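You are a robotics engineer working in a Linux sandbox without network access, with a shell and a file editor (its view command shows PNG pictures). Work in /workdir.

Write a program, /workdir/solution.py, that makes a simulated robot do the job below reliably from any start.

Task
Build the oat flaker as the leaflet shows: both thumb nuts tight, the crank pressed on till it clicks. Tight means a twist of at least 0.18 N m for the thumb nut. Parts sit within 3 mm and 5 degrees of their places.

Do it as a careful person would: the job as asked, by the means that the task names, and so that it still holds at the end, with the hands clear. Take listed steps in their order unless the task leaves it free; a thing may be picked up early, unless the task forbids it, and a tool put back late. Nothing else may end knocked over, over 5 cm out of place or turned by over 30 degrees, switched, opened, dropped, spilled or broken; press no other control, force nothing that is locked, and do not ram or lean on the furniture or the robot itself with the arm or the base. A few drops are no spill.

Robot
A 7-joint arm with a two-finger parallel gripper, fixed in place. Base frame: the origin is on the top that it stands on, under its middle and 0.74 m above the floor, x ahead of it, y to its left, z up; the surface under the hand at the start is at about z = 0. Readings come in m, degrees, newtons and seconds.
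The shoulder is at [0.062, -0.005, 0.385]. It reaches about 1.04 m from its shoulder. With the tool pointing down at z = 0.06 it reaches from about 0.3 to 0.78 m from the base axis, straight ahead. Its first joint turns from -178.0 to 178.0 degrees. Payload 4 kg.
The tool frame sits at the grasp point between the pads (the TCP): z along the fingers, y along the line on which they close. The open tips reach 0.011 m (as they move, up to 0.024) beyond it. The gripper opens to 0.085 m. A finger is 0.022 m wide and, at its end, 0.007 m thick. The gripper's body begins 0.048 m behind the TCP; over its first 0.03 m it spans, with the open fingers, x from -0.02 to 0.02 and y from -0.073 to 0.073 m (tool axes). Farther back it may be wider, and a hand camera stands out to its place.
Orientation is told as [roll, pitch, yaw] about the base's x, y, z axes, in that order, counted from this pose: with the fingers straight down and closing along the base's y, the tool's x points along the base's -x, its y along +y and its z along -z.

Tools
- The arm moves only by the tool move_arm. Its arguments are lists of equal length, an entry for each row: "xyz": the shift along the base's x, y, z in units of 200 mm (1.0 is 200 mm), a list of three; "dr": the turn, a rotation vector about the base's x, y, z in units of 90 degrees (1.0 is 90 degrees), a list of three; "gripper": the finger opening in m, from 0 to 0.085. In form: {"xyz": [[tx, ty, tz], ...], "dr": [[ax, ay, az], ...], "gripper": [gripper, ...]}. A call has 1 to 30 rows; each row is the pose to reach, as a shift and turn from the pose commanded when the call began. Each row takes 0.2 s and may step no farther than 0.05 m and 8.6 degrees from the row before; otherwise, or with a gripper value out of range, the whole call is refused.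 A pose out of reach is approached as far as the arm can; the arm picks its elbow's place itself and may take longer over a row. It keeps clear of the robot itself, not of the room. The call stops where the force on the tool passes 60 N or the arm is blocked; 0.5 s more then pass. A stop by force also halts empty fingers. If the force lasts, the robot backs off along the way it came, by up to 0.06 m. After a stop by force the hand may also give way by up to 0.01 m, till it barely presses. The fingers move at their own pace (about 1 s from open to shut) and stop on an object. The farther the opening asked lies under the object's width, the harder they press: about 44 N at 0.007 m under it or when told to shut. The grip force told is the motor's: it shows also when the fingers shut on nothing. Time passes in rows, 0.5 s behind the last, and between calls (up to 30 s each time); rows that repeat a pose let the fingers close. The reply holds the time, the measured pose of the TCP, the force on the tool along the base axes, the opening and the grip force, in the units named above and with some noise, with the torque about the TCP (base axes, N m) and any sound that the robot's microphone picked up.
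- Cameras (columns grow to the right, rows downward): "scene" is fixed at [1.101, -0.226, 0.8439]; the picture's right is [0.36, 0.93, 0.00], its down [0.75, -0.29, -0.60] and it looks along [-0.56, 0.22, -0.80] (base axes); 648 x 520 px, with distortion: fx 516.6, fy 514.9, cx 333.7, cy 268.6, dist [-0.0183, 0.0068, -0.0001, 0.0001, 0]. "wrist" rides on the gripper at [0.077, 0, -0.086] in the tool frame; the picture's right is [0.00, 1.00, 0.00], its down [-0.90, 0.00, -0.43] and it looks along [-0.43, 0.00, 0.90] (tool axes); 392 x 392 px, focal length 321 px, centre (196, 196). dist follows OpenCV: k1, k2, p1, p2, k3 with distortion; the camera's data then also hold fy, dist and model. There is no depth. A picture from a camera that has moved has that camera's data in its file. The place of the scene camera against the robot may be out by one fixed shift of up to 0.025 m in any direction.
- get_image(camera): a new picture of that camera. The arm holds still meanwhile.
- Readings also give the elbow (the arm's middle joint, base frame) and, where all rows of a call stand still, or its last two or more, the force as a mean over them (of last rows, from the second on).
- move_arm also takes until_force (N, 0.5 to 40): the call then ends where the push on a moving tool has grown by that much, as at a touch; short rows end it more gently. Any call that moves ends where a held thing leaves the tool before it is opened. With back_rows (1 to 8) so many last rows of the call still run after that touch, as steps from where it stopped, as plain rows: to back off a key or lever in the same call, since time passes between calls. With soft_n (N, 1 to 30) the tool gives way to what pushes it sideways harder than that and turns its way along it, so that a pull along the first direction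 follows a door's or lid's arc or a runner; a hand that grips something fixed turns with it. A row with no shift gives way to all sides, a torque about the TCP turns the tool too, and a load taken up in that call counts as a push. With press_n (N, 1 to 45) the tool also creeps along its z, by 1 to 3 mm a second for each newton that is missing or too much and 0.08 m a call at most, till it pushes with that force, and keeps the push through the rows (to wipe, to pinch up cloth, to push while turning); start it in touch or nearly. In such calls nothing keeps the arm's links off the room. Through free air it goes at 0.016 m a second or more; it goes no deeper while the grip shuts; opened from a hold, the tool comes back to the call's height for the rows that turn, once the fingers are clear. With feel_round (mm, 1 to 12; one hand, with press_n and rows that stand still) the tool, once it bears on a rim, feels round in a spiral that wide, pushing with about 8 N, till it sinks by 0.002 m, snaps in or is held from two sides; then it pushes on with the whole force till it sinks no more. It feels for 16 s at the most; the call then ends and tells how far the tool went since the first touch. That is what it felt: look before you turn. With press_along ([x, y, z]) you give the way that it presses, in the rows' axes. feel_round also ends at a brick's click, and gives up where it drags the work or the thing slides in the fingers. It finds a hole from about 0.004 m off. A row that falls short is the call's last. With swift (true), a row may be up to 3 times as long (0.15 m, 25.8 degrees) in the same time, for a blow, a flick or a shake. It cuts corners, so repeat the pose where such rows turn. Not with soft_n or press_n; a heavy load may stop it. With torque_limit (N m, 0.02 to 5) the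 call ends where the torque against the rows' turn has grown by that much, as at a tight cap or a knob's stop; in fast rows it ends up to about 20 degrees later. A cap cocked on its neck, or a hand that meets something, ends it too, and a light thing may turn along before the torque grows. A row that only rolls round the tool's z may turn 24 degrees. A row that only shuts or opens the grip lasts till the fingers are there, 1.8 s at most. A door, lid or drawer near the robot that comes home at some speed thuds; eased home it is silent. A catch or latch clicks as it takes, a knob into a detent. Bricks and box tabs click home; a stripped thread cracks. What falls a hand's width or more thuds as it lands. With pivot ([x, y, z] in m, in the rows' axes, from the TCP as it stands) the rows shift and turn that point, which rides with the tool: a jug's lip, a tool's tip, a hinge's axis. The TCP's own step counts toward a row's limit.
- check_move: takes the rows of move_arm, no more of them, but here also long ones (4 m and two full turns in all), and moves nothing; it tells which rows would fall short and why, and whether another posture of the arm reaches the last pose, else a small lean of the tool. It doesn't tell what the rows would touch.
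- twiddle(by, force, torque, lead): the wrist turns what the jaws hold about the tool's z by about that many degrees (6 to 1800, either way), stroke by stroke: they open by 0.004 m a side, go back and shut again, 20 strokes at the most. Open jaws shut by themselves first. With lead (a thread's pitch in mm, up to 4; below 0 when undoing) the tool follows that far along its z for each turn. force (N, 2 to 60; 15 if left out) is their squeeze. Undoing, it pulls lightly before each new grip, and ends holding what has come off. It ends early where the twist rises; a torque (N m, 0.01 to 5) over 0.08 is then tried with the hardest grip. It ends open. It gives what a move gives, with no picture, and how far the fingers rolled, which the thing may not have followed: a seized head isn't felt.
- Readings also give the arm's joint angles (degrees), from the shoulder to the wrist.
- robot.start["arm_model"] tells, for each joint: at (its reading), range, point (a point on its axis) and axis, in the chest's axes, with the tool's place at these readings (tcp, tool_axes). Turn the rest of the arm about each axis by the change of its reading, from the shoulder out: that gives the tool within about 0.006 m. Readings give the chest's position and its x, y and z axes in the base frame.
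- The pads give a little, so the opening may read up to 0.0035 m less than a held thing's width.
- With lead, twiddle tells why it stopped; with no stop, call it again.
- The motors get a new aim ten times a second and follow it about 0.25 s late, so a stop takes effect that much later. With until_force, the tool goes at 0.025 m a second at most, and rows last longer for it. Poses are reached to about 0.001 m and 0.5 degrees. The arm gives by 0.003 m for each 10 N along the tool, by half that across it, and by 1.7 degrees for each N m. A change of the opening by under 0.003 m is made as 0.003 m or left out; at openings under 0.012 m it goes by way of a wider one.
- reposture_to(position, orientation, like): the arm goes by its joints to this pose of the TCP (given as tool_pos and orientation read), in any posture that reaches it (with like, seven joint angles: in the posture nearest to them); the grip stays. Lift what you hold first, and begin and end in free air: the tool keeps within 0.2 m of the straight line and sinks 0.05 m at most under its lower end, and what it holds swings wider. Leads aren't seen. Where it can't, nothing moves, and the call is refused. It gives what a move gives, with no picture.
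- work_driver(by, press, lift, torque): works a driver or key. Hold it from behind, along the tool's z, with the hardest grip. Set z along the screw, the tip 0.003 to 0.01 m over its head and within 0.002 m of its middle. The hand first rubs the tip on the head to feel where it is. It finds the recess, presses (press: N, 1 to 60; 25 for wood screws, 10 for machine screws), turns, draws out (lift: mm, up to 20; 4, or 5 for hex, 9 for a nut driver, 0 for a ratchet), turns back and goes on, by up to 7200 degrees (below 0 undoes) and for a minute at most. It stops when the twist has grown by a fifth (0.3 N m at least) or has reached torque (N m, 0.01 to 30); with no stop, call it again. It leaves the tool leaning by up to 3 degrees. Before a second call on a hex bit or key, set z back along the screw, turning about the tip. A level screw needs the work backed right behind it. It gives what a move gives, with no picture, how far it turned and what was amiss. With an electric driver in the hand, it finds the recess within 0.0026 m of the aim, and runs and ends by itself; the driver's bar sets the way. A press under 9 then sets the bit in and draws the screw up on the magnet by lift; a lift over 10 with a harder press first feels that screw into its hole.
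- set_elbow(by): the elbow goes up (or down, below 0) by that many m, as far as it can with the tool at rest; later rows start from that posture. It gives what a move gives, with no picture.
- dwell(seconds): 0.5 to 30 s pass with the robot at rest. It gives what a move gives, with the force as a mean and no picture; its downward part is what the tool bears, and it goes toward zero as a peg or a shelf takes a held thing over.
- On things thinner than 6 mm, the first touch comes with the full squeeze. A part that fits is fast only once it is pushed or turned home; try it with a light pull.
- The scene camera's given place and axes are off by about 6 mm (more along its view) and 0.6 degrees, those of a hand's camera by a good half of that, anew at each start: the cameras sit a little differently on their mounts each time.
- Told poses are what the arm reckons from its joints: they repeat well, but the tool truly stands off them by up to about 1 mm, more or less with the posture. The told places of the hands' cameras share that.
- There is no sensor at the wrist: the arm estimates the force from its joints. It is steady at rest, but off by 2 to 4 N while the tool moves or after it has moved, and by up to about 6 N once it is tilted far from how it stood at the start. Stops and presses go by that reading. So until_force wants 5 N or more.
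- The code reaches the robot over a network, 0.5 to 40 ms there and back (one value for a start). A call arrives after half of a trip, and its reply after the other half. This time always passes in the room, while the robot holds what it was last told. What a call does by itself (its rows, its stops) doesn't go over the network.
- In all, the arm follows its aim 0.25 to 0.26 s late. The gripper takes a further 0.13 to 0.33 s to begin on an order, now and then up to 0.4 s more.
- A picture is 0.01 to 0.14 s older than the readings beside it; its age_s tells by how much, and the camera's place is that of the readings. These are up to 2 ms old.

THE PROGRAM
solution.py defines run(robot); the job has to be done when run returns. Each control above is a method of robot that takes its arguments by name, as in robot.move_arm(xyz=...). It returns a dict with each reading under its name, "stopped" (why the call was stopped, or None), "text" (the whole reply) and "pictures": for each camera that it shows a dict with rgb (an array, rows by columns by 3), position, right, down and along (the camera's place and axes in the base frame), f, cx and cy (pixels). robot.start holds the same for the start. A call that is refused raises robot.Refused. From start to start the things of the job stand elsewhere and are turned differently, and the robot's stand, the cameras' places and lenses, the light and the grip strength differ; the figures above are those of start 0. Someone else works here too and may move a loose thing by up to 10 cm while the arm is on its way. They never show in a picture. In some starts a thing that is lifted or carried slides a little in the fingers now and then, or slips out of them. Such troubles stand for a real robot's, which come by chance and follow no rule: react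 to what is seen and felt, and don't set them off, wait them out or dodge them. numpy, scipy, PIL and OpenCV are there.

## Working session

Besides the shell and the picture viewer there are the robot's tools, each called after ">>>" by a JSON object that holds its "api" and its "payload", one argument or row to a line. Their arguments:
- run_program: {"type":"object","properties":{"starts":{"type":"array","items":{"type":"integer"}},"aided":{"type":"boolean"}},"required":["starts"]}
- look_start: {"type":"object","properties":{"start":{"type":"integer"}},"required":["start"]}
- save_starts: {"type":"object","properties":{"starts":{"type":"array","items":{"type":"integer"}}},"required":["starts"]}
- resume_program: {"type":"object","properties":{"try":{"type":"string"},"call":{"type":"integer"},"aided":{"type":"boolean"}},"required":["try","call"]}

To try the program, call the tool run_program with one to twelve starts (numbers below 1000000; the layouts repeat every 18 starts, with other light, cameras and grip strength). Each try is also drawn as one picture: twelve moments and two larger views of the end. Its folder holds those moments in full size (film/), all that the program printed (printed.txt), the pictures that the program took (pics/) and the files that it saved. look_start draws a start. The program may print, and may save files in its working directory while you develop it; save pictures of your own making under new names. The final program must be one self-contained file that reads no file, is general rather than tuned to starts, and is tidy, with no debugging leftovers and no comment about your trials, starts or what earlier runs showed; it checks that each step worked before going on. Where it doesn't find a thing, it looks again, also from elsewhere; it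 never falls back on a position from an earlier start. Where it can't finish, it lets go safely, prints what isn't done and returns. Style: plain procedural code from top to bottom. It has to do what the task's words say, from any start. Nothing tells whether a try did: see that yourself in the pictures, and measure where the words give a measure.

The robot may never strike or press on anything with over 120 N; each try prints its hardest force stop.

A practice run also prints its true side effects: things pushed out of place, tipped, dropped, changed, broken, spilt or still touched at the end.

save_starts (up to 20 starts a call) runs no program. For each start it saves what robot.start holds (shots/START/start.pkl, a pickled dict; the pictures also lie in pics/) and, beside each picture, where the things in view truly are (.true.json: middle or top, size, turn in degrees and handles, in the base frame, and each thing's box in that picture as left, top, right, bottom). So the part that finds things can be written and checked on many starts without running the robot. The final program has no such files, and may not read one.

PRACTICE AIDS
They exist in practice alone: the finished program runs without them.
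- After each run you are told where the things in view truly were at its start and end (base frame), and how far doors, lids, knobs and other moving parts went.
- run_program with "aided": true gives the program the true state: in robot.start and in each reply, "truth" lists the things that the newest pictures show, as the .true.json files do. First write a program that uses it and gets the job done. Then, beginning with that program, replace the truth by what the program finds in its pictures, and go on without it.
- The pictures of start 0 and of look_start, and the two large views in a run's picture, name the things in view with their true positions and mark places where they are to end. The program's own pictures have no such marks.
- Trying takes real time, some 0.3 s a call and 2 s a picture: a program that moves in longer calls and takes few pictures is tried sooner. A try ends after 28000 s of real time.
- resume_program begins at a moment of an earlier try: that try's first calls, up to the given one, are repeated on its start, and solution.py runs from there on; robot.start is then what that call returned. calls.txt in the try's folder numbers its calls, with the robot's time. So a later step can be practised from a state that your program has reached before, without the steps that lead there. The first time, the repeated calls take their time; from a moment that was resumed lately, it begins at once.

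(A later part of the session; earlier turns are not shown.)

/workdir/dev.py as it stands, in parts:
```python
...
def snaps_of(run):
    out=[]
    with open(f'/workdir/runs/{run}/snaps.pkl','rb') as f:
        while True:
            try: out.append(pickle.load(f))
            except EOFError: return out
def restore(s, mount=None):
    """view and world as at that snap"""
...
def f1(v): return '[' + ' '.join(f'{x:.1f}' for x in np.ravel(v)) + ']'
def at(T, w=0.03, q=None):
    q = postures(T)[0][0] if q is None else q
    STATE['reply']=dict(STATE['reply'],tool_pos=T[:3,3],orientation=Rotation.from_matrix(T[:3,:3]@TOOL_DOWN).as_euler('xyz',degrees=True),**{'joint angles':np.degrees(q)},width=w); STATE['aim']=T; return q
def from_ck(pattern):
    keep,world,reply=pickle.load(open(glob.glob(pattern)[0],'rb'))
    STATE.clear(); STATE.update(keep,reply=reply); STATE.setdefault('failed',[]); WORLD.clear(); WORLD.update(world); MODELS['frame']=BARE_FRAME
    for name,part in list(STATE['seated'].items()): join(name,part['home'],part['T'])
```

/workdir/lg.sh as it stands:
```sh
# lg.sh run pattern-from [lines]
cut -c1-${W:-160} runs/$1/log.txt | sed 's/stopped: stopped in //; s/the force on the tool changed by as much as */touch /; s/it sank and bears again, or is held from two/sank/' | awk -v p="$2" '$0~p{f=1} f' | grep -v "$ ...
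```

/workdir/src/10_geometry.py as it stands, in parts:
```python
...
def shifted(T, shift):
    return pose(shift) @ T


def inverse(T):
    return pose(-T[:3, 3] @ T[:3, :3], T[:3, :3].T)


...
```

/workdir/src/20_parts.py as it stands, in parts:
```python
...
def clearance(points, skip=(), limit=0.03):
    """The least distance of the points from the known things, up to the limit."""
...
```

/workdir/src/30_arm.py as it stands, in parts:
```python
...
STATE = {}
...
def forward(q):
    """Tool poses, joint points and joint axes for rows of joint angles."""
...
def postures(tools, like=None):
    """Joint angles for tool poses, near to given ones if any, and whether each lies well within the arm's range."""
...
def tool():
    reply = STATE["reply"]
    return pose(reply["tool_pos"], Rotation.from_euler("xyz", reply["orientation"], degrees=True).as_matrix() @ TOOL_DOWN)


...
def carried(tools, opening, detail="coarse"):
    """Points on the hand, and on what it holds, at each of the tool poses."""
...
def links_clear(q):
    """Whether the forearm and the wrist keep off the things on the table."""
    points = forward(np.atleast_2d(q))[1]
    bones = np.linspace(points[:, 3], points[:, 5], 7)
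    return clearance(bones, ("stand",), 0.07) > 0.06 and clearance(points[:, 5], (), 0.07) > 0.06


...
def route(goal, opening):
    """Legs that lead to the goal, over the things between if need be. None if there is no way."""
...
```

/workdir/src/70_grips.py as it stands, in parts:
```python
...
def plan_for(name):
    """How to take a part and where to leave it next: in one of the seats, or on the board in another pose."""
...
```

>>> {"api": "run_program", "payload": {
  "starts": [0,3,4,5,9,12,13,16,15],
  "aided": true
}}

```text
start 0: the program ran to its end; ended at 453 s after 211 calls; force stops 0; side effects: none; picture: runs/024_start0/film.png
truly, at the start (base frame, m): flaker frame middle [0.548, -0.018, 0.076], turned 135.0 degrees; flake scoop middle [0.826, -0.291, 0.032], turned 135.0 degrees; bearing bar middle [0.588, 0.127, 0.008], turned -133.0 degrees; keeper bar middle [0.733, -0.327, 0.02], turned -158.0 degrees; bearing bar middle [0.461, 0.096, 0.025], turned -20.0 degrees; keeper bar middle [0.735, -0.063, 0.019], turned 124.0 degrees; drive roller middle [0.343, 0.185, 0.029], turned 45.0 degrees; idle roller middle [0.741, -0.213, 0.029], turned 45.0 degrees; bridge plate middle [0.622, -0.205, 0.026], turned 135.0 degrees; hopper middle [0.365, -0.081, 0.031], turned 18.0 degrees; hopper lid middle [0.311, 0.048, 0.03], turned 131.0 degrees; thumb nut middle [0.631, 0.049, 0.01], turned -113.0 degrees; thumb nut middle [0.415, 0.03, 0.021], turned -144.0 degrees; crank handle middle [0.232, 0.192, 0.024], turned -135.0 degrees
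truly, at the end (base frame, m): flaker frame middle [0.548, -0.018, 0.076], turned 135.0 degrees; flake scoop middle [0.558, -0.008, 0.048], turned 135.0 degrees; bearing bar middle [0.326, 0.269, 0.022], turned 53.0 degrees; keeper bar middle [0.733, -0.327, 0.02], turned -158.0 degrees; bearing bar middle [0.518, 0.013, 0.096], turned -45.0 degrees; keeper bar middle [0.735, -0.062, 0.019], turned 124.0 degrees; drive roller middle [0.343, 0.185, 0.029], turned 45.0 degrees; idle roller middle [0.741, -0.213, 0.029], turned 45.0 degrees; bridge plate middle [0.622, -0.205, 0.026], turned 135.0 degrees; hopper middle [0.365, -0.081, 0.031], turned 18.0 degrees; hopper lid middle [0.311, 0.048, 0.03], turned 131.0 degrees; thumb nut middle [0.632, 0.049, 0.01], turned -113.0 degrees; thumb nut middle [0.415, 0.03, 0.021], turned -144.0 degrees; crank handle middle [0.232, 0.192, 0.024], turned -135.0 degrees; flaker board middle [0.53, -0.035, 0.011], turned 135.0 degrees
Stopped: dev: TooMany(). Not fitted: bearing 2, idle roller, drive roller, keeper 1, keeper 2, bridge, nut 1, nut 2, hopper, lid, crank

start 3: the program ran to its end; ended at 1105 s after 499 calls; force stops 0; side effects: none; picture: runs/024_start3/film.png
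truly, at the start (base frame, m): flaker frame middle [0.447, 0.354, 0.076], turned 166.0 degrees; flake scoop middle [0.428, -0.04, 0.032], turned 90.0 degrees; bearing bar middle [0.455, 0.225, 0.025], turned 90.0 degrees; keeper bar middle [0.313, -0.007, 0.02], turned -39.0 degrees; bearing bar middle [0.548, 0.188, 0.008], turned 176.0 degrees; keeper bar middle [0.344, 0.519, 0.02], turned -170.0 degrees; drive roller middle [0.423, 0.638, 0.029], turned 0.0 degrees; idle roller middle [0.423, 0.075, 0.029], turned 0.0 degrees; bridge plate middle [0.345, 0.165, 0.026], turned 90.0 degrees; hopper middle [0.311, 0.347, 0.047], turned 64.0 degrees; hopper lid middle [0.493, 0.674, 0.03], turned -179.0 degrees; thumb nut middle [0.413, 0.188, 0.021], turned 15.0 degrees; thumb nut middle [0.265, 0.559, 0.013], turned -91.0 degrees; crank handle middle [0.35, 0.721, 0.024], turned 180.0 degrees; flaker board middle [0.4, 0.35, 0.011], turned 90.0 degrees
truly, at the end (base frame, m): flaker frame middle [0.447, 0.354, 0.076], turned 166.0 degrees; flake scoop middle [0.45, 0.369, 0.048], turned 166.0 degrees; bearing bar middle [0.406, 0.364, 0.095], turned 166.0 degrees; keeper bar middle [0.488, 0.344, 0.112], turned -14.0 degrees; bearing bar middle [0.488, 0.343, 0.096], turned 166.0 degrees; keeper bar middle [0.406, 0.365, 0.112], turned 166.0 degrees; drive roller middle [0.437, 0.373, 0.101], turned -104.0 degrees; idle roller middle [0.445, 0.339, 0.101], turned -104.0 degrees; bridge plate middle [0.447, 0.354, 0.122], turned -14.0 degrees; hopper middle [0.311, 0.347, 0.047], turned 64.0 degrees; hopper lid middle [0.493, 0.674, 0.03], turned -179.0 degrees; thumb nut middle [0.406, 0.364, 0.133], turned 23.0 degrees; thumb nut middle [0.469, -0.033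, 0.027], turned 90.0 degrees; crank handle middle [0.35, 0.722, 0.024], turned 180.0 degrees; flaker board middle [0.4, 0.35, 0.011], turned 90.0 degrees
Stopped: dev: TooMany(). Not fitted: nut 2, hopper, lid, crank

start 4: the program ran to its end; ended at 1159 s after 460 calls; force stops 0; side effects: none; picture: runs/024_start4/film.png
truly, at the start (base frame, m): flaker frame middle [0.59, 0.02, 0.075], turned 150.0 degrees; flake scoop middle [0.275, -0.19, 0.032], turned 45.0 degrees; bearing bar middle [0.459, -0.104, 0.025], turned 165.0 degrees; keeper bar middle [0.351, 0.091, 0.02], turned 153.0 degrees; bearing bar middle [0.668, 0.36, 0.025], turned 86.0 degrees; keeper bar middle [0.672, 0.197, 0.02], turned -72.0 degrees; drive roller middle [0.75, 0.293, 0.029], turned -45.0 degrees; idle roller middle [0.352, -0.105, 0.029], turned -45.0 degrees; bridge plate middle [0.361, 0.014, 0.026], turned 45.0 degrees; hopper middle [0.57, 0.294, 0.047], turned -38.0 degrees; hopper lid middle [0.852, 0.272, 0.03], turned -118.0 degrees; thumb nut middle [0.333, -0.255, 0.021], turned 121.0 degrees; thumb nut middle [0.55, 0.156, 0.021], turned 172.0 degrees; crank handle middle [0.758, 0.404, 0.024], turned 135.0 degrees; flaker board middle [0.53, 0.106, 0.011], turned 45.0 degrees; flaker leaflet middle [0.305, 0.276, 0.133], turned 49.0 degrees
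truly, at the end (base frame, m): flaker frame middle [0.572, 0.03, 0.075], turned 149.0 degrees; flake scoop middle [0.578, 0.043, 0.047], turned 148.0 degrees; bearing bar middle [0.609, 0.008, 0.093], turned -31.0 degrees; keeper bar middle [0.537, 0.051, 0.112], turned 149.0 degrees; bearing bar middle [0.537, 0.052, 0.096], turned 149.0 degrees; keeper bar middle [0.608, 0.007, 0.11], turned -31.0 degrees; drive roller middle [0.57, 0.049, 0.1], turned 60.0 degrees; idle roller middle [0.565, 0.017, 0.1], turned -130.0 degrees; bridge plate middle [0.574, 0.03, 0.121], turned -31.0 degrees; hopper middle [0.573, 0.029, 0.15], turned -72.0 degrees; hopper lid middle [0.574, 0.028, 0.192], turned -145.0 degrees; thumb nut middle [0.537, 0.051, 0.133], turned 148.0 degrees; thumb nut middle [0.609, 0.007, 0.131], turned 109.0 degrees; crank handle middle [0.504, 0.089, 0.077], turned 176.0 degrees; flaker board middle [0.528, 0.108, 0.011], turned 45.0 degrees; flaker leaflet middle [0.305, 0.276, 0.133], turned 49.0 degrees
The oat flaker is built.

start 5: the program ran to its end; ended at 827 s after 385 calls; force stops 4, the hardest at 70 N; side effects: flaker keeper1 on the floor; picture: runs/024_start5/film.png
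truly, at the start (base frame, m): flaker frame middle [0.389, 0.298, 0.076], turned -23.0 degrees; flake scoop middle [0.428, -0.09, 0.032], turned 90.0 degrees; bearing bar middle [0.509, 0.002, 0.025], turned 79.0 degrees; keeper bar middle [0.529, 0.134, 0.018], turned -123.0 degrees; bearing bar middle [0.532, 0.553, 0.022], turned 91.0 degrees; keeper bar middle [0.397, 0.749, 0.008], turned 4.0 degrees; drive roller middle [0.423, 0.588, 0.029], turned 0.0 degrees; idle roller middle [0.423, 0.025, 0.029], turned 0.0 degrees; bridge plate middle [0.345, 0.115, 0.026], turned 90.0 degrees; hopper middle [0.299, 0.443, 0.047], turned 98.0 degrees; hopper lid middle [0.3, 0.59, 0.03], turned -77.0 degrees; thumb nut middle [0.333, -0.072, 0.021], turned -47.0 degrees; thumb nut middle [0.265, 0.523, 0.013], turned -94.0 degrees; crank handle middle [0.35, 0.671, 0.024], turned 180.0 degrees; flaker board middle [0.4, 0.3, 0.011], turned 90.0 degrees; flaker leaflet middle [0.132, 0.373, 0.133], turned 95.0 degrees
truly, at the end (base frame, m): flaker frame middle [0.389, 0.298, 0.076], turned -23.0 degrees; flake scoop middle [0.384, 0.285, 0.048], turned -23.0 degrees; bearing bar middle [0.428, 0.282, 0.096], turned 157.0 degrees; keeper bar middle [0.351, 0.315, 0.112], turned -23.0 degrees; bearing bar middle [0.35, 0.315, 0.096], turned 157.0 degrees; drive roller middle [0.394, 0.28, 0.101], turned -113.0 degrees; idle roller middle [0.395, 0.313, 0.101], turned -113.0 degrees; bridge plate middle [0.345, 0.115, 0.026], turned 90.0 degrees; hopper middle [0.299, 0.443, 0.047], turned 98.0 degrees; hopper lid middle [0.3, 0.59, 0.03], turned -77.0 degrees; thumb nut middle [0.333, -0.072, 0.021], turned -47.0 degrees; thumb nut middle [0.265, 0.523, 0.013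], turned -94.0 degrees; crank handle middle [0.35, 0.671, 0.024], turned 180.0 degrees; flaker leaflet middle [0.132, 0.373, 0.133], turned 95.0 degrees
truly, parts that move: cutlery drawer slides from 0 (shut) to 340 (open) mm: 0 at the start, 0 to 0 on the way, 0 at the end
Stopped: dev: Stuck('the keeper was not found'). Not fitted: keeper 2, bridge, nut 1, nut 2, hopper, lid, crank

start 9: the program ran to its end; ended at 1178 s after 469 calls; force stops 0; side effects: none; picture: runs/024_start9/film.png
truly, at the start (base frame, m): flaker frame middle [0.46, -0.01, 0.076], turned -119.0 degrees; flake scoop middle [0.213, -0.19, 0.032], turned 46.0 degrees; bearing bar middle [0.617, 0.14, 0.025], turned 171.0 degrees; keeper bar middle [0.343, 0.118, 0.02], turned -172.0 degrees; bearing bar middle [0.421, 0.189, 0.025], turned -84.0 degrees; keeper bar middle [0.71, 0.218, 0.02], turned -166.0 degrees; drive roller middle [0.682, 0.3, 0.029], turned -44.0 degrees; idle roller middle [0.29, -0.104, 0.029], turned -44.0 degrees; bridge plate middle [0.296, 0.015, 0.026], turned 46.0 degrees; hopper middle [0.486, 0.268, 0.047], turned 128.0 degrees; hopper lid middle [0.556, 0.396, 0.024], turned 106.0 degrees; thumb nut middle [0.562, 0.047, 0.021], turned -134.0 degrees; thumb nut middle [0.738, 0.279, 0.021], turned -144.0 degrees; crank handle middle [0.688, 0.411, 0.024], turned 136.0 degrees; flaker board middle [0.465, 0.11, 0.011], turned 46.0 degrees
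truly, at the end (base frame, m): flaker frame middle [0.46, -0.01, 0.076], turned -119.0 degrees; flake scoop middle [0.448, -0.004, 0.048], turned -118.0 degrees; bearing bar middle [0.44, -0.048, 0.095], turned 61.0 degrees; keeper bar middle [0.44, -0.048, 0.112], turned 61.0 degrees; bearing bar middle [0.481, 0.027, 0.095], turned -119.0 degrees; keeper bar middle [0.481, 0.026, 0.112], turned 62.0 degrees; drive roller middle [0.44, -0.016, 0.101], turned 151.0 degrees; idle roller middle [0.474, -0.017, 0.101], turned -29.0 degrees; bridge plate middle [0.46, -0.011, 0.122], turned 61.0 degrees; hopper middle [0.461, -0.011, 0.151], turned 102.0 degrees; hopper lid middle [0.46, -0.011, 0.193], turned 5.0 degrees; thumb nut middle [0.44, -0.047, 0.133], turned 152.0 degrees; thumb nut middle [0.48, 0.027, 0.133], turned 166.0 degrees; crank handle middle [0.404, -0.084, 0.076], turned -29.0 degrees; flaker board middle [0.465, 0.109, 0.011], turned 46.0 degrees
The oat flaker is built.

start 12: the program ran to its end; ended at 1703 s after 697 calls; force stops 0; side effects: none; picture: runs/024_start12/film.png
truly, at the start (base frame, m): flaker frame middle [0.565, -0.076, 0.076], turned -165.0 degrees; flake scoop middle [0.812, -0.361, 0.032], turned 135.0 degrees; bearing bar middle [0.89, -0.329, 0.025], turned 49.0 degrees; keeper bar middle [0.681, -0.191, 0.02], turned 135.0 degrees; bearing bar middle [0.175, 0.028, 0.008], turned 63.0 degrees; keeper bar middle [0.433, 0.062, 0.02], turned 135.0 degrees; drive roller middle [0.332, 0.119, 0.029], turned 45.0 degrees; idle roller middle [0.727, -0.283, 0.029], turned 45.0 degrees; bridge plate middle [0.608, -0.273, 0.026], turned 135.0 degrees; hopper middle [0.422, -0.141, 0.047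], turned 22.0 degrees; hopper lid middle [0.355, -0.07, 0.03], turned 24.0 degrees; thumb nut middle [0.483, -0.223, 0.021], turned -49.0 degrees; thumb nut middle [0.323, 0.225, 0.021], turned 120.0 degrees; crank handle middle [0.222, 0.127, 0.024], turned -135.0 degrees; flaker board middle [0.518, -0.103, 0.011], turned 135.0 degrees
truly, at the end (base frame, m): flaker frame middle [0.565, -0.077, 0.076], turned -165.0 degrees; flake scoop middle [0.561, -0.063, 0.048], turned -165.0 degrees; bearing bar middle [0.525, -0.088, 0.095], turned -165.0 degrees; keeper bar middle [0.606, -0.065, 0.112], turned 16.0 degrees; bearing bar middle [0.606, -0.066, 0.095], turned 15.0 degrees; keeper bar middle [0.525, -0.088, 0.112], turned 15.0 degrees; drive roller middle [0.548, -0.066, 0.101], turned 105.0 degrees; idle roller middle [0.569, -0.092, 0.101], turned 105.0 degrees; bridge plate middle [0.565, -0.077, 0.122], turned -165.0 degrees; hopper middle [0.565, -0.078, 0.151], turned 30.0 degrees; hopper lid middle [0.565, -0.078, 0.193], turned 16.0 degrees; thumb nut middle [0.524, -0.088, 0.133], turned -49.0 degrees; thumb nut middle [0.606, -0.065, 0.133], turned 13.0 degrees; crank handle middle [0.474, -0.084, 0.076], turned 105.0 degrees; flaker board middle [0.518, -0.103, 0.011], turned 135.0 degrees; flaker leaflet middle [0.346, -0.322, 0.133], turned 132.0 degrees
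The oat flaker is built.

start 13: the program ran to its end; ended at 862 s after 458 calls; force stops 0; side effects: flaker nut0 on the floor; picture: runs/024_start13/film.png
truly, at the start (base frame, m): flaker frame middle [0.569, 0.002, 0.076], turned 146.0 degrees; flake scoop middle [0.826, -0.291, 0.032], turned 135.0 degrees; bearing bar middle [0.526, -0.188, 0.025], turned -144.0 degrees; keeper bar middle [0.629, -0.317, 0.006], turned -134.0 degrees; bearing bar middle [0.464, 0.096, 0.025], turned -50.0 degrees; keeper bar middle [0.274, 0.083, 0.02], turned -85.0 degrees; drive roller middle [0.343, 0.185, 0.029], turned 45.0 degrees; idle roller middle [0.741, -0.213, 0.029], turned 45.0 degrees; bridge plate middle [0.622, -0.205, 0.026], turned 135.0 degrees; hopper middle [0.398, 0.022, 0.047], turned -53.0 degrees; hopper lid middle [0.44, -0.092, 0.03], turned -32.0 degrees; thumb nut middle [0.82, -0.14, 0.01], turned 20.0 degrees; thumb nut middle [0.417, 0.271, 0.013], turned 133.0 degrees; crank handle middle [0.232, 0.192, 0.024], turned -135.0 degrees; flaker leaflet middle [0.34, -0.246, 0.133], turned 138.0 degrees
truly, at the end (base frame, m): flaker frame middle [0.569, 0.002, 0.076], turned 146.0 degrees; flake scoop middle [0.577, 0.015, 0.048], turned 146.0 degrees; bearing bar middle [0.605, -0.021, 0.096], turned 146.0 degrees; keeper bar middle [0.604, -0.021, 0.112], turned -34.0 degrees; bearing bar middle [0.535, 0.026, 0.096], turned -34.0 degrees; keeper bar middle [0.534, 0.026, 0.112], turned 145.0 degrees; drive roller middle [0.568, 0.023, 0.101], turned 56.0 degrees; idle roller middle [0.56, -0.01, 0.101], turned 56.0 degrees; bridge plate middle [0.568, 0.002, 0.122], turned 146.0 degrees; hopper middle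 [0.398, 0.022, 0.047], turned -53.0 degrees; hopper lid middle [0.44, -0.092, 0.03], turned -32.0 degrees; thumb nut middle [1.739, -1.042, -0.733], turned 159.0 degrees; thumb nut middle [0.417, 0.271, 0.013], turned 133.0 degrees; crank handle middle [0.232, 0.192, 0.024], turned -135.0 degrees; flaker board middle [0.53, -0.035, 0.011], turned 135.0 degrees; flaker leaflet middle [0.34, -0.246, 0.133], turned 138.0 degrees
Stopped: dev: Stuck('the nut was not found'). Not fitted: nut 1, nut 2, hopper, lid, crank

start 16: the program ran to its end; ended at 1313 s after 483 calls; force stops 0; side effects: none; picture: runs/024_start16/film.png
truly, at the start (base frame, m): flaker frame middle [0.431, 0.393, 0.075], turned 100.0 degrees; flake scoop middle [0.834, 0.32, 0.032], turned 179.0 degrees; bearing bar middle [0.644, 0.409, 0.025], turned 93.0 degrees; keeper bar middle [0.758, 0.179, 0.02], turned -158.0 degrees; bearing bar middle [0.32, 0.353, 0.025], turned 179.0 degrees; keeper bar middle [0.408, 0.186, 0.02], turned -139.0 degrees; drive roller middle [0.156, 0.323, 0.029], turned 89.0 degrees; idle roller middle [0.719, 0.316, 0.029], turned 89.0 degrees; bridge plate middle [0.628, 0.239, 0.026], turned 179.0 degrees; hopper middle [0.271, 0.217, 0.047], turned 16.0 degrees; hopper lid middle [0.188, 0.262, 0.03], turned 1.0 degrees; thumb nut middle [0.863, 0.444, 0.007], turned -73.0 degrees; thumb nut middle [0.044, 0.341, 0.021], turned -35.0 degrees; crank handle middle [0.072, 0.251, 0.024], turned -91.0 degrees; flaker board middle [0.444, 0.296, 0.011], turned 179.0 degrees; flaker leaflet middle [0.45, 0.02, 0.133], turned 180.0 degrees
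truly, at the end (base frame, m): flaker frame middle [0.432, 0.38, 0.075], turned 99.0 degrees; flake scoop middle [0.446, 0.383, 0.047], turned 99.0 degrees; bearing bar middle [0.426, 0.423, 0.093], turned 99.0 degrees; keeper bar middle [0.425, 0.423, 0.11], turned -81.0 degrees; bearing bar middle [0.439, 0.34, 0.095], turned 99.0 degrees; keeper bar middle [0.439, 0.34, 0.112], turned -81.0 degrees; drive roller middle [0.446, 0.398, 0.099], turned 1.0 degrees; idle roller middle [0.417, 0.38, 0.1], turned 2.0 degrees; bridge plate middle [0.432, 0.381, 0.121], turned -81.0 degrees; hopper middle [0.271, 0.217, 0.047], turned 16.0 degrees; hopper lid middle [0.188, 0.262, 0.03], turned 1.0 degrees; thumb nut middle [0.425, 0.423, 0.131], turned 33.0 degrees; thumb nut middle [0.439, 0.34, 0.133], turned -106.0 degrees; crank handle middle [0.072, 0.251, 0.024], turned -91.0 degrees
Stopped: dev: Stuck('the nut was not found'). Not fitted: nut 2, hopper, lid, crank

start 15: the program ran to its end; ended at 1195 s after 464 calls; force stops 0; side effects: none; picture: runs/024_start15/film.png
truly, at the start (base frame, m): flaker frame middle [0.4, -0.325, 0.076], turned 0.0 degrees; flake scoop middle [0.01, -0.328, 0.032], turned 0.0 degrees; bearing bar middle [0.46, -0.184, 0.025], turned -160.0 degrees; keeper bar middle [0.071, -0.232, 0.02], turned -82.0 degrees; bearing bar middle [0.558, -0.364, 0.025], turned 64.0 degrees; keeper bar middle [0.349, -0.198, 0.02], turned 80.0 degrees; drive roller middle [0.688, -0.323, 0.029], turned -90.0 degrees; idle roller middle [0.125, -0.323, 0.029], turned -90.0 degrees; bridge plate middle [0.215, -0.245, 0.026], turned 0.0 degrees; hopper middle [0.564, -0.215, 0.047], turned -111.0 degrees; hopper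 lid middle [0.674, -0.209, 0.03], turned -14.0 degrees; thumb nut middle [0.222, -0.319, 0.021], turned 98.0 degrees; thumb nut middle [0.423, -0.419, 0.021], turned -42.0 degrees; crank handle middle [0.772, -0.25, 0.024], turned 90.0 degrees; flaker board middle [0.4, -0.3, 0.011], turned 0.0 degrees; flaker leaflet middle [0.4, -0.02, 0.133], turned 0.0 degrees
truly, at the end (base frame, m): flaker frame middle [0.4, -0.325, 0.076], turned 0.0 degrees; flake scoop middle [0.4, -0.339, 0.048], turned 1.0 degrees; bearing bar middle [0.443, -0.324, 0.095], turned 180.0 degrees; keeper bar middle [0.443, -0.325, 0.112], turned 180.0 degrees; bearing bar middle [0.359, -0.324, 0.095], turned 0.0 degrees; keeper bar middle [0.359, -0.325, 0.112], turned 0.0 degrees; drive roller middle [0.414, -0.34, 0.101], turned -90.0 degrees; idle roller middle [0.401, -0.308, 0.101], turned -90.0 degrees; bridge plate middle [0.399, -0.325, 0.122], turned 0.0 degrees; hopper middle [0.4, -0.325, 0.151], turned -131.0 degrees; hopper lid middle [0.4, -0.324, 0.193], turned -39.0 degrees; thumb nut middle [0.358, -0.325, 0.133], turned 106.0 degrees; thumb nut middle [0.442, -0.325, 0.133], turned -22.0 degrees; crank handle middle [0.491, -0.338, 0.076], turned 90.0 degrees; flaker board middle [0.4, -0.3, 0.011], turned 0.0 degrees; flaker leaflet middle [0.4, -0.02, 0.133], turned 0.0 degrees
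The oat flaker is built.
```

```bash
cd /workdir
W=190 V="get_image\|let_go\|INSTALLED" bash lg.sh 024_start0 "INSTALL bearing 2" 70
```

```text
201s #102 INSTALL bearing 2
207s #107    recognise bearing 2 q=0.76 ('[589.8 127.6 8.9]', 'up [10.0 -0.0 0.3]')
207s #107   locate bearing 2 True turn[0.0 -0.0 -0.3] shift[0.1 -0.0 0.3] ERR[1.8 0.6 0.9] tilt 89/90
207s #107   plan bearing 2 cost 18.6 x2 w21 G[18.8 -18.8 10.5] dir[-7.1 7.1 0.0] tilts 45,45 open 35 11s
229s #113    feel left 0.1 F [1.5 -1.2 0.5]
232s #116    grip q=0.76 turn[0.0 -0.0 0.0] shift[-0.0 0.1 -0.0] ERR[-0.4 0.7 -1.8] tilt 89/90
232s #116   take bearing 2 True w 0.0211 F 43.8
232s #116    travel failed
232s #116   set_down False
232s #116    travel failed
232s #116   set_down False
246s #120    grip q=0.77 turn[0.0 -0.1 0.0] shift[-0.2 0.1 -0.0] ERR[-0.1 -0.6 -1.6] tilt 90/91
247s #123    move_arm row 9: touch F [2.7, -0.3, 1.7] w 0.0211 {}
250s #123    feel left 2.0 F [2.7 -0.3 1.7]
253s #125   set_down True
253s #125   put_aside None
260s #130    recognise bearing 2 q=0.95 ('[326.6 269.8 22.1]', 'up [10.0 -0.0 0.0]')
260s #130   locate bearing 2 True turn[0.2 -0.3 -0.3] shift[-0.0 1.5 -1.5] ERR[0.6 1.8 0.1] tilt 90/90
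260s #130   plan bearing 2 cost 17.7 x2 w21 G[18.8 18.8 10.5] dir[-7.1 -7.1 0.0] tilts 45,45 open 35 7s
260s #130    travel failed
260s #130   take bearing 2 False w 0.0351 F 0.0
272s #134    recognise bearing 2 q=0.96 ('[326.7 269.8 22.1]', 'up [10.0 -0.0 0.0]')
272s #134   locate bearing 2 True turn[-0.1 -0.0 -0.1] shift[0.1 0.0 0.0] ERR[0.7 1.8 0.1] tilt 90/90
272s #134   plan bearing 2 cost 18.4 x2 w21 G[18.8 -18.8 10.5] dir[-7.1 7.1 0.0] tilts 45,45 open 35 8s
292s #139    feel left 0.7 F [2.2 -3.2 -0.7]
295s #142    grip q=0.84 turn[0.0 -0.1 0.0] shift[-0.7 0.1 -0.0] ERR[0.2 -1.7 -0.8] tilt 90/90
295s #142   take bearing 2 True w 0.0211 F 43.7
295s #142    travel failed
295s #142   set_down False
295s #142    travel failed
295s #142   set_down False
301s #144    grip q=0.83 turn[0.0 -0.0 0.0] shift[-0.1 0.1 -0.0] ERR[0.3 -1.6 -0.7] tilt 90/90
304s #146    feel left 1.5 F [-0.2 -0.5 3.2]
306s #148   set_down True
306s #148   put_aside None
313s #153    recognise bearing 2 q=0.96 ('[327.0 269.5 22.1]', 'up [10.0 -0.0 0.0]')
313s #153   locate bearing 2 True turn[0.0 -0.1 0.2] shift[0.3 1.3 -1.0] ERR[1.0 1.5 0.1] tilt 90/90
313s #153   plan bearing 2 cost 18.4 x2 w21 G[18.8 -18.8 10.5] dir[-7.1 7.1 0.0] tilts 45,45 open 35 10s
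333s #157    feel left 0.3 F [2.2 -1.8 -0.7]
336s #160    grip q=0.90 turn[0.0 -0.0 0.0] shift[-1.2 0.1 -0.0] ERR[0.4 -1.1 -1.7] tilt 90/90
336s #160   take bearing 2 True w 0.0207 F 44.0
336s #160    travel failed
336s #160   set_down False
336s #160    travel failed
336s #160   set_down False
340s #162    grip q=0.90 turn[0.0 0.0 0.0] shift[-0.1 0.1 -0.0] ERR[0.7 -0.9 -1.4] tilt 90/90
344s #164    feel left 1.7 F [0.2 -0.1 2.4]
347s #166   set_down True
347s #166   put_aside None
354s #171    recognise bearing 2 q=0.95 ('[327.5 269.2 22.1]', 'up [10.0 0.0 0.0]')
354s #171   locate bearing 2 True turn[0.0 -0.1 0.1] shift[0.4 1.1 -1.1] ERR[0.5 1.2 0.1] tilt 90/90
354s #171   plan bearing 2 cost 18.4 x2 w21 G[18.8 -18.8 10.5] dir[-7.1 7.1 0.0] tilts 45,45 open 35 10s
373s #175    feel left 0.5 F [0.6 -1.0 -1.8]
376s #178    grip q=0.89 turn[0.0 -0.0 -0.0] shift[-1.1 0.1 -0.0] ERR[0.0 -1.5 -1.4] tilt 90/90
376s #178   take bearing 2 True w 0.0211 F 44.2
376s #178    travel failed
376s #178   set_down False
376s #178    travel failed
376s #178   set_down False
381s #180    grip q=0.90 turn[-0.0 0.0 -0.0] shift[-0.1 0.1 0.0] ERR[0.9 -0.9 -1.6] tilt 90/90
385s #183    feel left 1.6 F [-0.9 -2.3 3.2]
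388s #185   set_down True
388s #185   put_aside None
395s #190    recognise bearing 2 q=0.97 ('[327.2 269.4 22.1]', 'up [10.0 -0.0 0.0]')
395s #190   locate bearing 2 True turn[-0.1 0.1 0.3] shift[0.3 1.1 -1.0] ERR[1.2 1.4 0.1] tilt 90/90
395s #190   plan bearing 2 cost 18.4 x2 w21 G[18.8 -18.8 10.5] dir[-7.1 7.1 0.0] tilts 45,45 open 35 11s
417s #195    feel left 0.5 F [1.3 -1.6 -0.1]
420s #198    grip q=0.84 turn[0.0 0.1 0.0] shift[-1.1 0.1 0.0] ERR[0.2 -1.0 -1.7] tilt 91/90
420s #198   take bearing 2 True w 0.0207 F 44.8
420s #198    travel failed
```

View /workdir/runs/024_start15/film.png

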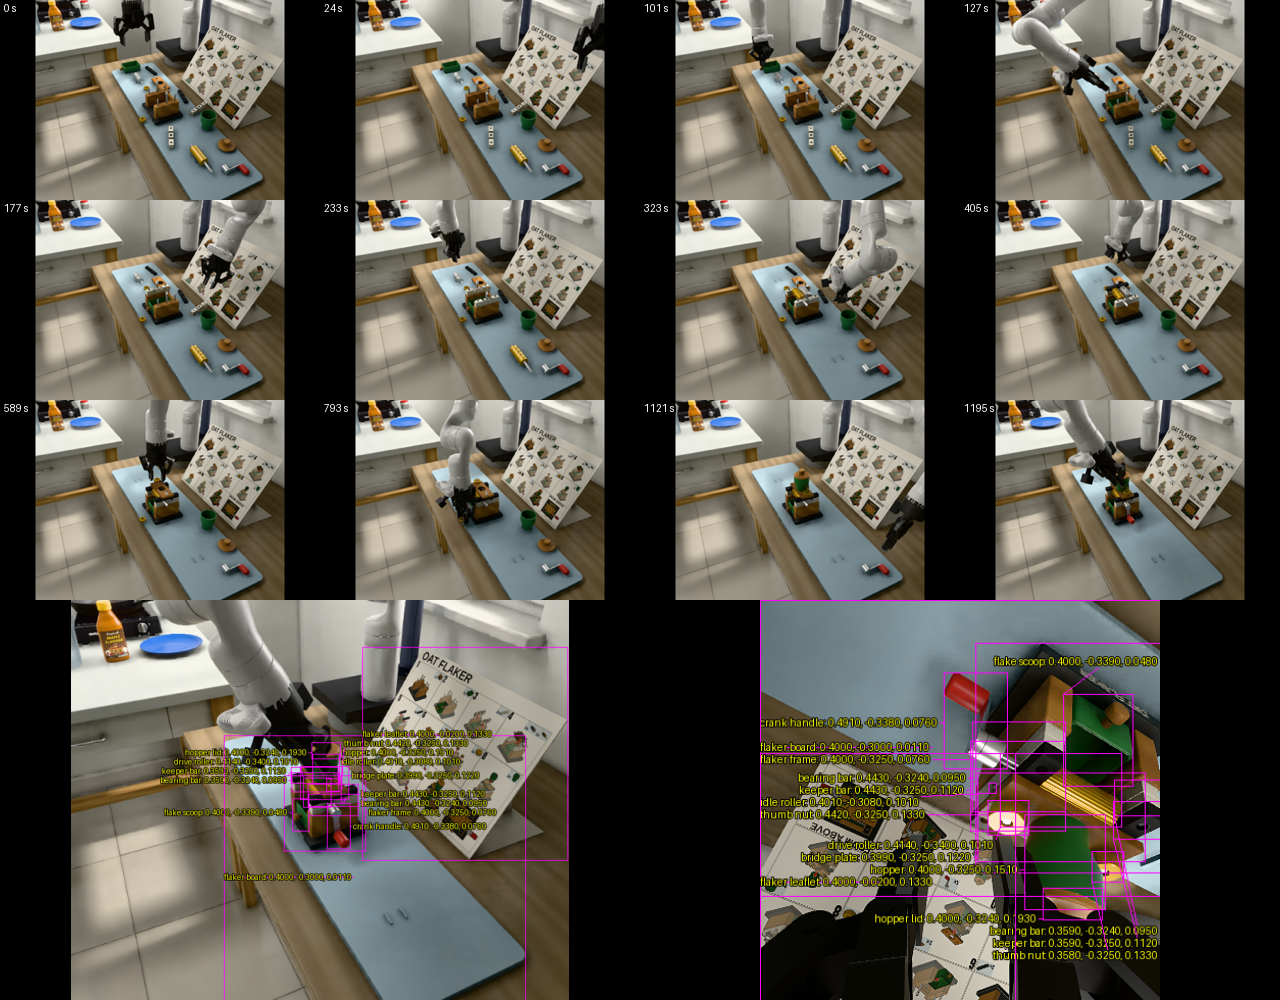

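```bash
cd /workdir && cat > t19.py <<'EOF'
exec(open('dev.py').read())
from_ck('runs/024_start0/ck_*_bearing2.pkl')
S=snaps_of('024_start0'); s=[x for x in S if x['n']==134][0]; 
s0=[x for x in S if x['n']<=134][-1]
restore(s0); p=plan_for('bearing 2'); print(p['cost'])
s=[x for x in S if x['n']==142][0]; restore(s)
held=STATE['held']; q=at(s['tool'],0.021); print('q now',f1(np.degrees(q)), f1(1e3*s['tool'][:3,3]))
goal=shifted(p['leave']['part']@inverse(held['grip']),0.04*Z); qg,ok=postures(goal); print('goal',f1(1e3*goal[:3,3]),f1(np.degrees(qg)),ok, 'clear',clearance(carried(goal,0.021)),clearance(carried(tool(),0.021)))
print(route(goal,0.021))
for rise in (0,0.05,0.1,0.2):
    a,b=shifted(tool(),rise*Z),shifted(goal,rise*Z); qa,oka=postures(a); qb,okb=postures(b)
    path=np.linspace(qa[0],qb[0],60); tools=forward(path)[0]
    sag=min(a[2,3],b[2,3])-tools[:,2,3].min(); swing=np.linalg.norm(tools[:, None, :3, 3] - np.linspace(a, b, 30)[:, :3, 3], axis=2).min(1).max()
    print(rise,oka,okb,f1(np.degrees(qa)),f1(np.degrees(qb)),f'sag {sag:.3f} swing {swing:.3f}',links_clear(path),clearance(carried(tools,0.021)))
EOF
python t19.py; grep -c . runs/024_start0/calls.txt; grep REFUSED runs/024_*/log.txt | head; grep -c "travel failed" runs/024_*/log.txt
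```

```text
17.745038604486055
q now [27.9 66.3 0.0 77.6 -20.0 78.0 -16.9] [345.5 269.7 80.2]
goal [484.0 117.7 83.7] [-3.0 132.5 -10.2 -4.2 71.8 -156.4 80.0] [False] clear -0.1427311273257037 0.027198381486546765
None
0 [ True] [False] [27.9 66.3 0.0 77.6 -20.0 78.0 -16.9] [-3.0 132.5 -10.2 -4.2 71.8 -156.4 80.0] sag 0.173 swing 0.496 False -0.14998903962930205
0.05 [ True] [False] [27.9 60.8 0.0 79.0 -19.7 81.9 -18.3] [-2.5 129.8 -11.4 -4.6 66.0 -155.0 73.0] sag 0.173 swing 0.516 False -0.11378584689604605
0.1 [ True] [False] [27.9 55.7 0.0 79.2 -19.5 86.5 -20.0] [-0.2 127.9 -12.7 -7.5 59.8 -152.5 65.9] sag 0.171 swing 0.538 False -0.06232885931930421
0.2 [ True] [False] [27.9 46.9 0.0 76.3 -19.7 97.5 -23.9] [0.7 100.6 0.1 39.9 -86.9 158.9 -63.8] sag 0.000 swing 0.067 False 0.008199539607539788
211
runs/024_start12/log.txt:220s #99 REFUSED reposture_to it found no way there; nothing moved
runs/024_start12/log.txt:307s #141 REFUSED reposture_to it found no way there; nothing moved
runs/024_start12/log.txt:353s #166 REFUSED reposture_to it found no way there; nothing moved
runs/024_start12/log.txt:519s #248 REFUSED reposture_to it found no way there; nothing moved
runs/024_start12/log.txt:523s #249 REFUSED reposture_to it found no way there; nothing moved
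runs/024_start13/log.txt:708s #372 REFUSED reposture_to it found no way there; nothing moved
runs/024_start13/log.txt:708s #372 REFUSED reposture_to it found no way there; nothing moved
runs/024_start13/log.txt:708s #372 REFUSED reposture_to it found no way there; nothing moved
runs/024_start13/log.txt:708s #372 REFUSED reposture_to it found no way there; nothing moved
runs/024_start13/log.txt:745s #388 REFUSED reposture_to it found no way there; nothing moved
runs/024_start0/log.txt:12
runs/024_start12/log.txt:5
runs/024_start13/log.txt:10
runs/024_start15/log.txt:2
runs/024_start16/log.txt:3
runs/024_start3/log.txt:7
runs/024_start4/log.txt:0
runs/024_start5/log.txt:18
runs/024_start9/log.txt:0
```

```bash
cd /workdir && W=170 V="get_image\|let_go\|INSTALLED\|recognise" bash lg.sh 024_start3 "INSTALL nut 2" 75
```

```text
906s #365 INSTALL nut 2
913s #369   locate nut 2 True turn[-5.8 -31.2 175.0] shift[-17.4 0.6 -1.9] ERR[-4.3 0.7 -0.2] tilt 90/90
913s #369   plan nut 2 cost 14.4 x3 w25 G[0.0 -23.8 9.0] dir[0.0 10.0 -0.0] tilts 0,0 open 39 1s
923s #374    feel left 1.4 F [0.6 -2.8 0.4]
926s #377    grip q=0.72 turn[-0.0 -14.4 0.0] shift[-3.1 0.0 11.1] ERR[-10.1 -0.1 12.6] tilt 104/90
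926s #377   take nut 2 True w 0.0252 F 26.2
936s #380    grip q=0.69 turn[-0.0 0.0 0.0] shift[0.1 -0.0 0.0] ERR[-9.9 0.3 12.2] tilt 90/104
940s #383    feel left 1.1 F [0.6 0.1 -0.5]
942s #385   set_down True
946s #389   locate nut 2 True turn[6.8 -124.6 -123.9] shift[21.2 1.3 0.8] ERR[-2.1 1.1 -0.2] tilt 90/90
946s #389   plan nut 2 cost 13.4 x2 w25 G[0.0 -20.8 23.4] dir[0.0 9.7 -2.6] tilts 21,75 open 39 1s
957s #393    feel left 0.6 F [2.2 -1.2 0.2]
960s #396    grip q=0.79 turn[-0.0 0.0 -0.0] shift[-0.6 -0.1 0.0] ERR[-0.3 0.7 0.2] tilt 90/90
960s #396   take nut 2 True w 0.0252 F 25.4
960s #396 REFUSED reposture_to it found no way there; nothing moved
960s #396    travel failed
960s #396   set_down False
967s #398    grip q=0.79 turn[0.0 0.0 0.0] shift[-0.2 -0.0 0.0] ERR[-2.4 -0.3 0.8] tilt 90/90
970s #400    feel left 0.5 F [1.0 -2.1 1.5]
973s #402   set_down True
973s #402   put_aside None
977s #406   locate nut 2 True turn[-0.0 -0.1 -1.7] shift[-0.7 1.1 0.1] ERR[-1.4 0.7 -0.2] tilt 90/90
977s #406   plan nut 2 cost 10.7 x2 w25 G[0.0 -16.4 24.2] dir[0.0 8.7 -5.0] tilts 30,60 open 39 1s
987s #412    feel left 0.5 F [-0.4 -2.1 2.5]
990s #415    grip q=0.76 turn[-0.0 0.0 -0.0] shift[1.1 -0.1 0.0] ERR[-2.0 0.2 0.3] tilt 90/90
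990s #415   take nut 2 True w 0.0252 F 26.1
990s #415    travel failed
990s #415   set_down False
992s #417    grip q=0.81 turn[-0.0 2.8 -0.0] shift[-1.6 -0.0 2.5] ERR[-3.5 -0.5 2.5] tilt 87/90
996s #420    feel left 0.4 F [2.3 -2.6 2.6]
999s #422   set_down True
999s #422   put_aside None
1005s #426   locate nut 2 True turn[-89.8 -1.3 1.5] shift[1.4 0.2 0.8] ERR[-1.3 0.9 -0.2] tilt 90/90
1005s #426   plan nut 2 cost 10.7 x2 w25 G[0.0 -16.4 24.2] dir[0.0 8.7 -5.0] tilts 30,60 open 39 1s
1013s #430    feel left 0.7 F [2.2 -0.7 2.0]
1016s #433    grip q=0.82 turn[-0.0 0.0 -0.0] shift[0.6 -0.1 0.0] ERR[-1.6 -0.5 0.5] tilt 90/90
1016s #433   take nut 2 True w 0.0252 F 25.8
1016s #433    travel failed
1016s #433   set_down False
1018s #435    grip q=0.82 turn[-0.0 0.0 -0.0] shift[0.1 -0.1 0.0] ERR[-2.0 0.1 1.1] tilt 90/90
1022s #438    feel left 0.5 F [1.8 -2.6 2.7]
1025s #440   set_down True
1025s #440   put_aside None
1031s #444   locate nut 2 True turn[0.0 -0.1 0.3] shift[-0.7 -0.2 0.1] ERR[-1.5 0.3 -0.2] tilt 90/90
1031s #444   plan nut 2 cost 10.7 x2 w25 G[0.0 -16.4 24.2] dir[0.0 8.7 -5.0] tilts 30,60 open 39 1s
1038s #448    feel left 0.6 F [2.2 -1.1 1.8]
1041s #451    grip q=0.82 turn[-0.0 0.0 -0.0] shift[0.7 -0.1 0.0] ERR[-1.6 -0.5 -0.0] tilt 90/90
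1041s #451   take nut 2 True w 0.0252 F 25.8
1041s #451    travel failed
1041s #451   set_down False
1043s #453    grip q=0.80 turn[-0.0 0.0 -0.0] shift[0.0 -0.0 0.0] ERR[-1.6 -0.6 0.8] tilt 90/90
1047s #456    feel left 0.7 F [0.9 -1.6 2.4]
1050s #458   set_down True
1050s #458   put_aside None
1056s #462   locate nut 2 True turn[-0.0 -0.1 -0.6] shift[-1.3 0.4 0.1] ERR[-1.5 0.9 -0.2] tilt 90/90
1056s #462   plan nut 2 cost 10.7 x2 w25 G[0.0 -16.4 24.2] dir[0.0 8.7 -5.0] tilts 30,60 open 39 1s
1064s #467    feel left 0.7 F [0.6 -4.1 3.9]
1066s #470    grip q=0.82 turn[-0.0 0.0 -0.0] shift[0.6 -0.1 0.0] ERR[-2.0 -0.7 0.3] tilt 90/90
1066s #470   take nut 2 True w 0.0252 F 25.9
1066s #470    travel failed
1066s #470   set_down False
1069s #472    grip q=0.81 turn[-0.0 0.0 -0.0] shift[0.1 -0.1 0.0] ERR[-1.9 -0.1 0.6] tilt 90/90
1073s #475    feel left 0.8 F [0.6 -3.9 2.1]
1075s #477   set_down True
1075s #477   put_aside None
1082s #481   locate nut 2 True turn[0.0 -0.1 -0.0] shift[-1.3 0.1 0.1] ERR[-1.3 0.4 -0.4] tilt 90/90
1082s #481   plan nut 2 cost 10.7 x2 w25 G[0.0 -16.4 24.2] dir[0.0 8.7 -5.0] tilts 30,60 open 39 1s
1091s #486    feel left 0.7 F [1.1 -2.2 0.5]
1094s #489    grip q=0.80 turn[-0.0 0.0 -0.0] shift[0.5 -0.1 0.0] ERR[-2.1 -0.1 1.5] tilt 89/90
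1094s #489   take nut 2 True w 0.0252 F 25.9
1094s #489    travel failed
1094s #489   set_down False
1096s #491    grip q=0.82 turn[-0.0 0.0 -0.0] shift[0.0 -0.1 0.0] ERR[-1.9 -0.2 0.8] tilt 90/91
1100s #494    feel left 0.6 F [2.5 -3.0 1.6]
1103s #496   set_down True
```

```bash
cd /workdir && cat > t19.py <<'EOF'
exec(open('dev.py').read())
import sys
def why(run,ck,name,n_plan,n_take):
    from_ck(f'runs/{run}/ck_*_{ck}.pkl')
    S=snaps_of(run)
    restore([x for x in S if x['n']>n_plan][0]); STATE['held']=None; p=plan_for(name); print('cost',p['cost'],f1(1e3*inverse(p['hold']['grip'])[:3,3]))
    s=[x for x in S if x['n']==n_take][0]; restore(s)
    held=STATE['held']; w=held['width']; q=at(s['tool'],w); print('q now',f1(np.degrees(q)), f1(1e3*s['tool'][:3,3]),'z',f1(10*tool()[:3,2]),'x',f1(10*tool()[:3,0]))
    goal=shifted(p['leave']['part']@inverse(held['grip']),0.04*Z); qg,ok=postures(goal); print('goal',f1(1e3*goal[:3,3]),'z',f1(10*goal[:3,2]),'x',f1(10*goal[:3,0]),f1(np.degrees(qg)),ok, 'clear',clearance(carried(goal,w)),clearance(carried(tool(),w)))
    r=route(goal,w); print(r and [(f1(1e3*l['goal'][:3,3]),l['straight'],f1(np.degrees(l['q']))) for l in r])
    for rise in (0,0.05,0.1,0.2,0.27):
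        a,b=shifted(tool(),rise*Z),shifted(goal,rise*Z); qa,oka=postures(a); qb,okb=postures(b)
        path=np.linspace(qa[0],qb[0],60); tools=forward(path)[0]
        sag=min(a[2,3],b[2,3])-tools[:,2,3].min(); swing=np.linalg.norm(tools[:, None, :3, 3] - np.linspace(a, b, 30)[:, :3, 3], axis=2).min(1).max()
        print(rise,oka,okb,f1(np.degrees(qa)),f1(np.degrees(qb)),f'sag {sag:.3f} swing {swing:.3f}',links_clear(path),round(clearance(carried(tools,w)),3))
why('024_start0','bearing2','bearing 2',107,116)
why('024_start3','nut2','nut 2',389,396)
why('024_start3','nut2','nut 2',426,433)
EOF
python t19.py
```

```text
cost 18.641633031740373 [18.8 -18.8 10.5]
q now [38.9 60.6 0.0 104.2 84.9 43.9 19.9] [574.4 141.2 68.3] z [5.4 -4.6 -7.1] x [-5.2 4.9 -7.0]
goal [458.9 110.8 120.7] z [3.5 6.1 -7.1] x [3.5 6.1 7.1] [-15.4 50.4 0.1 133.9 71.4 -46.3 5.8] [ True] clear 0.03 0.02727164821303621
None
0 [ True] [ True] [38.9 60.6 0.0 104.2 84.9 43.9 19.9] [-15.4 50.4 0.1 133.9 71.4 -46.3 5.8] sag 0.068 swing 0.113 True -0.065
0.05 [ True] [False] [38.9 53.8 0.0 105.8 79.7 44.6 27.2] [-15.4 40.9 0.1 134.7 -100.1 44.1 173.8] sag 0.031 swing 0.209 True -0.011
0.1 [ True] [ True] [38.9 47.3 0.0 106.3 73.9 46.0 35.4] [-15.4 31.5 0.1 133.8 -89.3 43.2 158.9] sag 0.043 swing 0.182 True -0.004
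0.2 [ True] [ True] [38.9 35.5 0.0 103.9 62.3 51.3 53.0] [-15.4 15.3 0.1 127.8 -67.6 47.8 128.3] sag 0.056 swing 0.141 True 0.03
0.27 [ True] [ True] [38.8 28.8 0.0 99.6 55.4 57.1 64.7] [-15.4 7.1 0.1 120.8 -56.7 55.0 111.1] sag 0.058 swing 0.126 True 0.03
cost 13.359720014658835 [0.0 -20.8 23.4]
q now [-19.9 44.3 0.0 125.6 -83.8 19.5 -75.1] [461.3 -35.7 87.0] z [2.3 2.7 -9.3] x [-9.7 -0.2 -2.5]
goal [473.6 -50.4 76.9] z [-2.5 9.3 -2.6] x [-0.7 2.5 9.7] [-34.7 85.7 0.0 60.1 -39.6 101.6 158.2] [ True] clear 0.03 0.03
[('[473.6 -50.4 76.9]', False, '[-34.7 85.7 0.0 60.1 -39.6 101.6 158.2]')]
0 [ True] [ True] [-19.9 44.3 0.0 125.6 -83.8 19.5 -75.1] [-34.7 85.7 0.0 60.1 -39.6 101.6 158.2] sag 0.000 swing 0.106 True 0.03
0.05 [ True] [ True] [-20.0 36.2 0.0 125.1 -62.0 22.0 -98.3] [-34.7 79.4 0.0 65.0 -39.8 102.7 157.3] sag 0.005 swing 0.072 True 0.03
0.1 [ True] [ True] [-20.0 28.7 -0.0 123.4 -45.6 27.6 -116.3] [-34.7 73.4 0.0 68.6 -40.1 104.4 155.8] sag 0.010 swing 0.048 True 0.03
0.2 [ True] [ True] [-20.0 16.2 0.0 116.3 -28.8 43.3 -136.6] [-34.7 62.6 0.0 72.2 -41.6 109.9 150.8] sag 0.011 swing 0.031 True 0.03
0.27 [ True] [False] [-19.9 10.2 0.1 108.9 -23.7 55.4 -144.5] [-34.7 56.0 0.0 72.0 -43.5 115.0 145.8] sag 0.012 swing 0.029 True 0.03
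cost 10.665249368401827 [0.0 -16.4 24.2]
q now [-2.6 61.6 0.1 76.2 2.0 72.2 3.3] [485.1 -29.2 84.0] z [-5.0 -0.1 -8.6] x [8.6 0.3 -5.0]
goal [456.8 -18.9 78.2] z [6.1 -6.1 -5.0] x [3.5 -3.5 8.7] [39.3 71.4 0.1 133.2 -71.6 -65.2 -27.2] [ True] clear 0.03 0.03
None
0 [ True] [ True] [-2.6 61.6 0.1 76.2 2.0 72.2 3.3] [39.3 71.4 0.1 133.2 -71.6 -65.2 -27.2] sag 0.149 swing 0.231 True -0.106
0.05 [ True] [ True] [-2.6 56.6 0.1 76.4 2.0 77.0 3.5] [39.3 62.5 0.1 137.1 -73.8 -63.7 -21.8] sag 0.147 swing 0.244 True -0.054
0.1 [ True] [False] [-2.6 52.1 0.1 75.5 2.0 82.5 3.7] [39.3 52.6 0.1 139.5 102.4 61.9 166.3] sag 0.005 swing 0.112 True 0.03
0.2 [ True] [False] [-2.6 44.7 0.0 70.2 2.0 95.2 4.1] [39.3 31.5 0.1 139.6 90.6 59.5 -169.7] sag 0.008 swing 0.088 True 0.03
0.27 [ True] [ True] [-2.6 41.2 0.0 63.6 2.0 105.4 4.5] [39.3 18.0 0.1 135.9 80.6 60.8 -149.8] sag 0.008 swing 0.070 True 0.03
```

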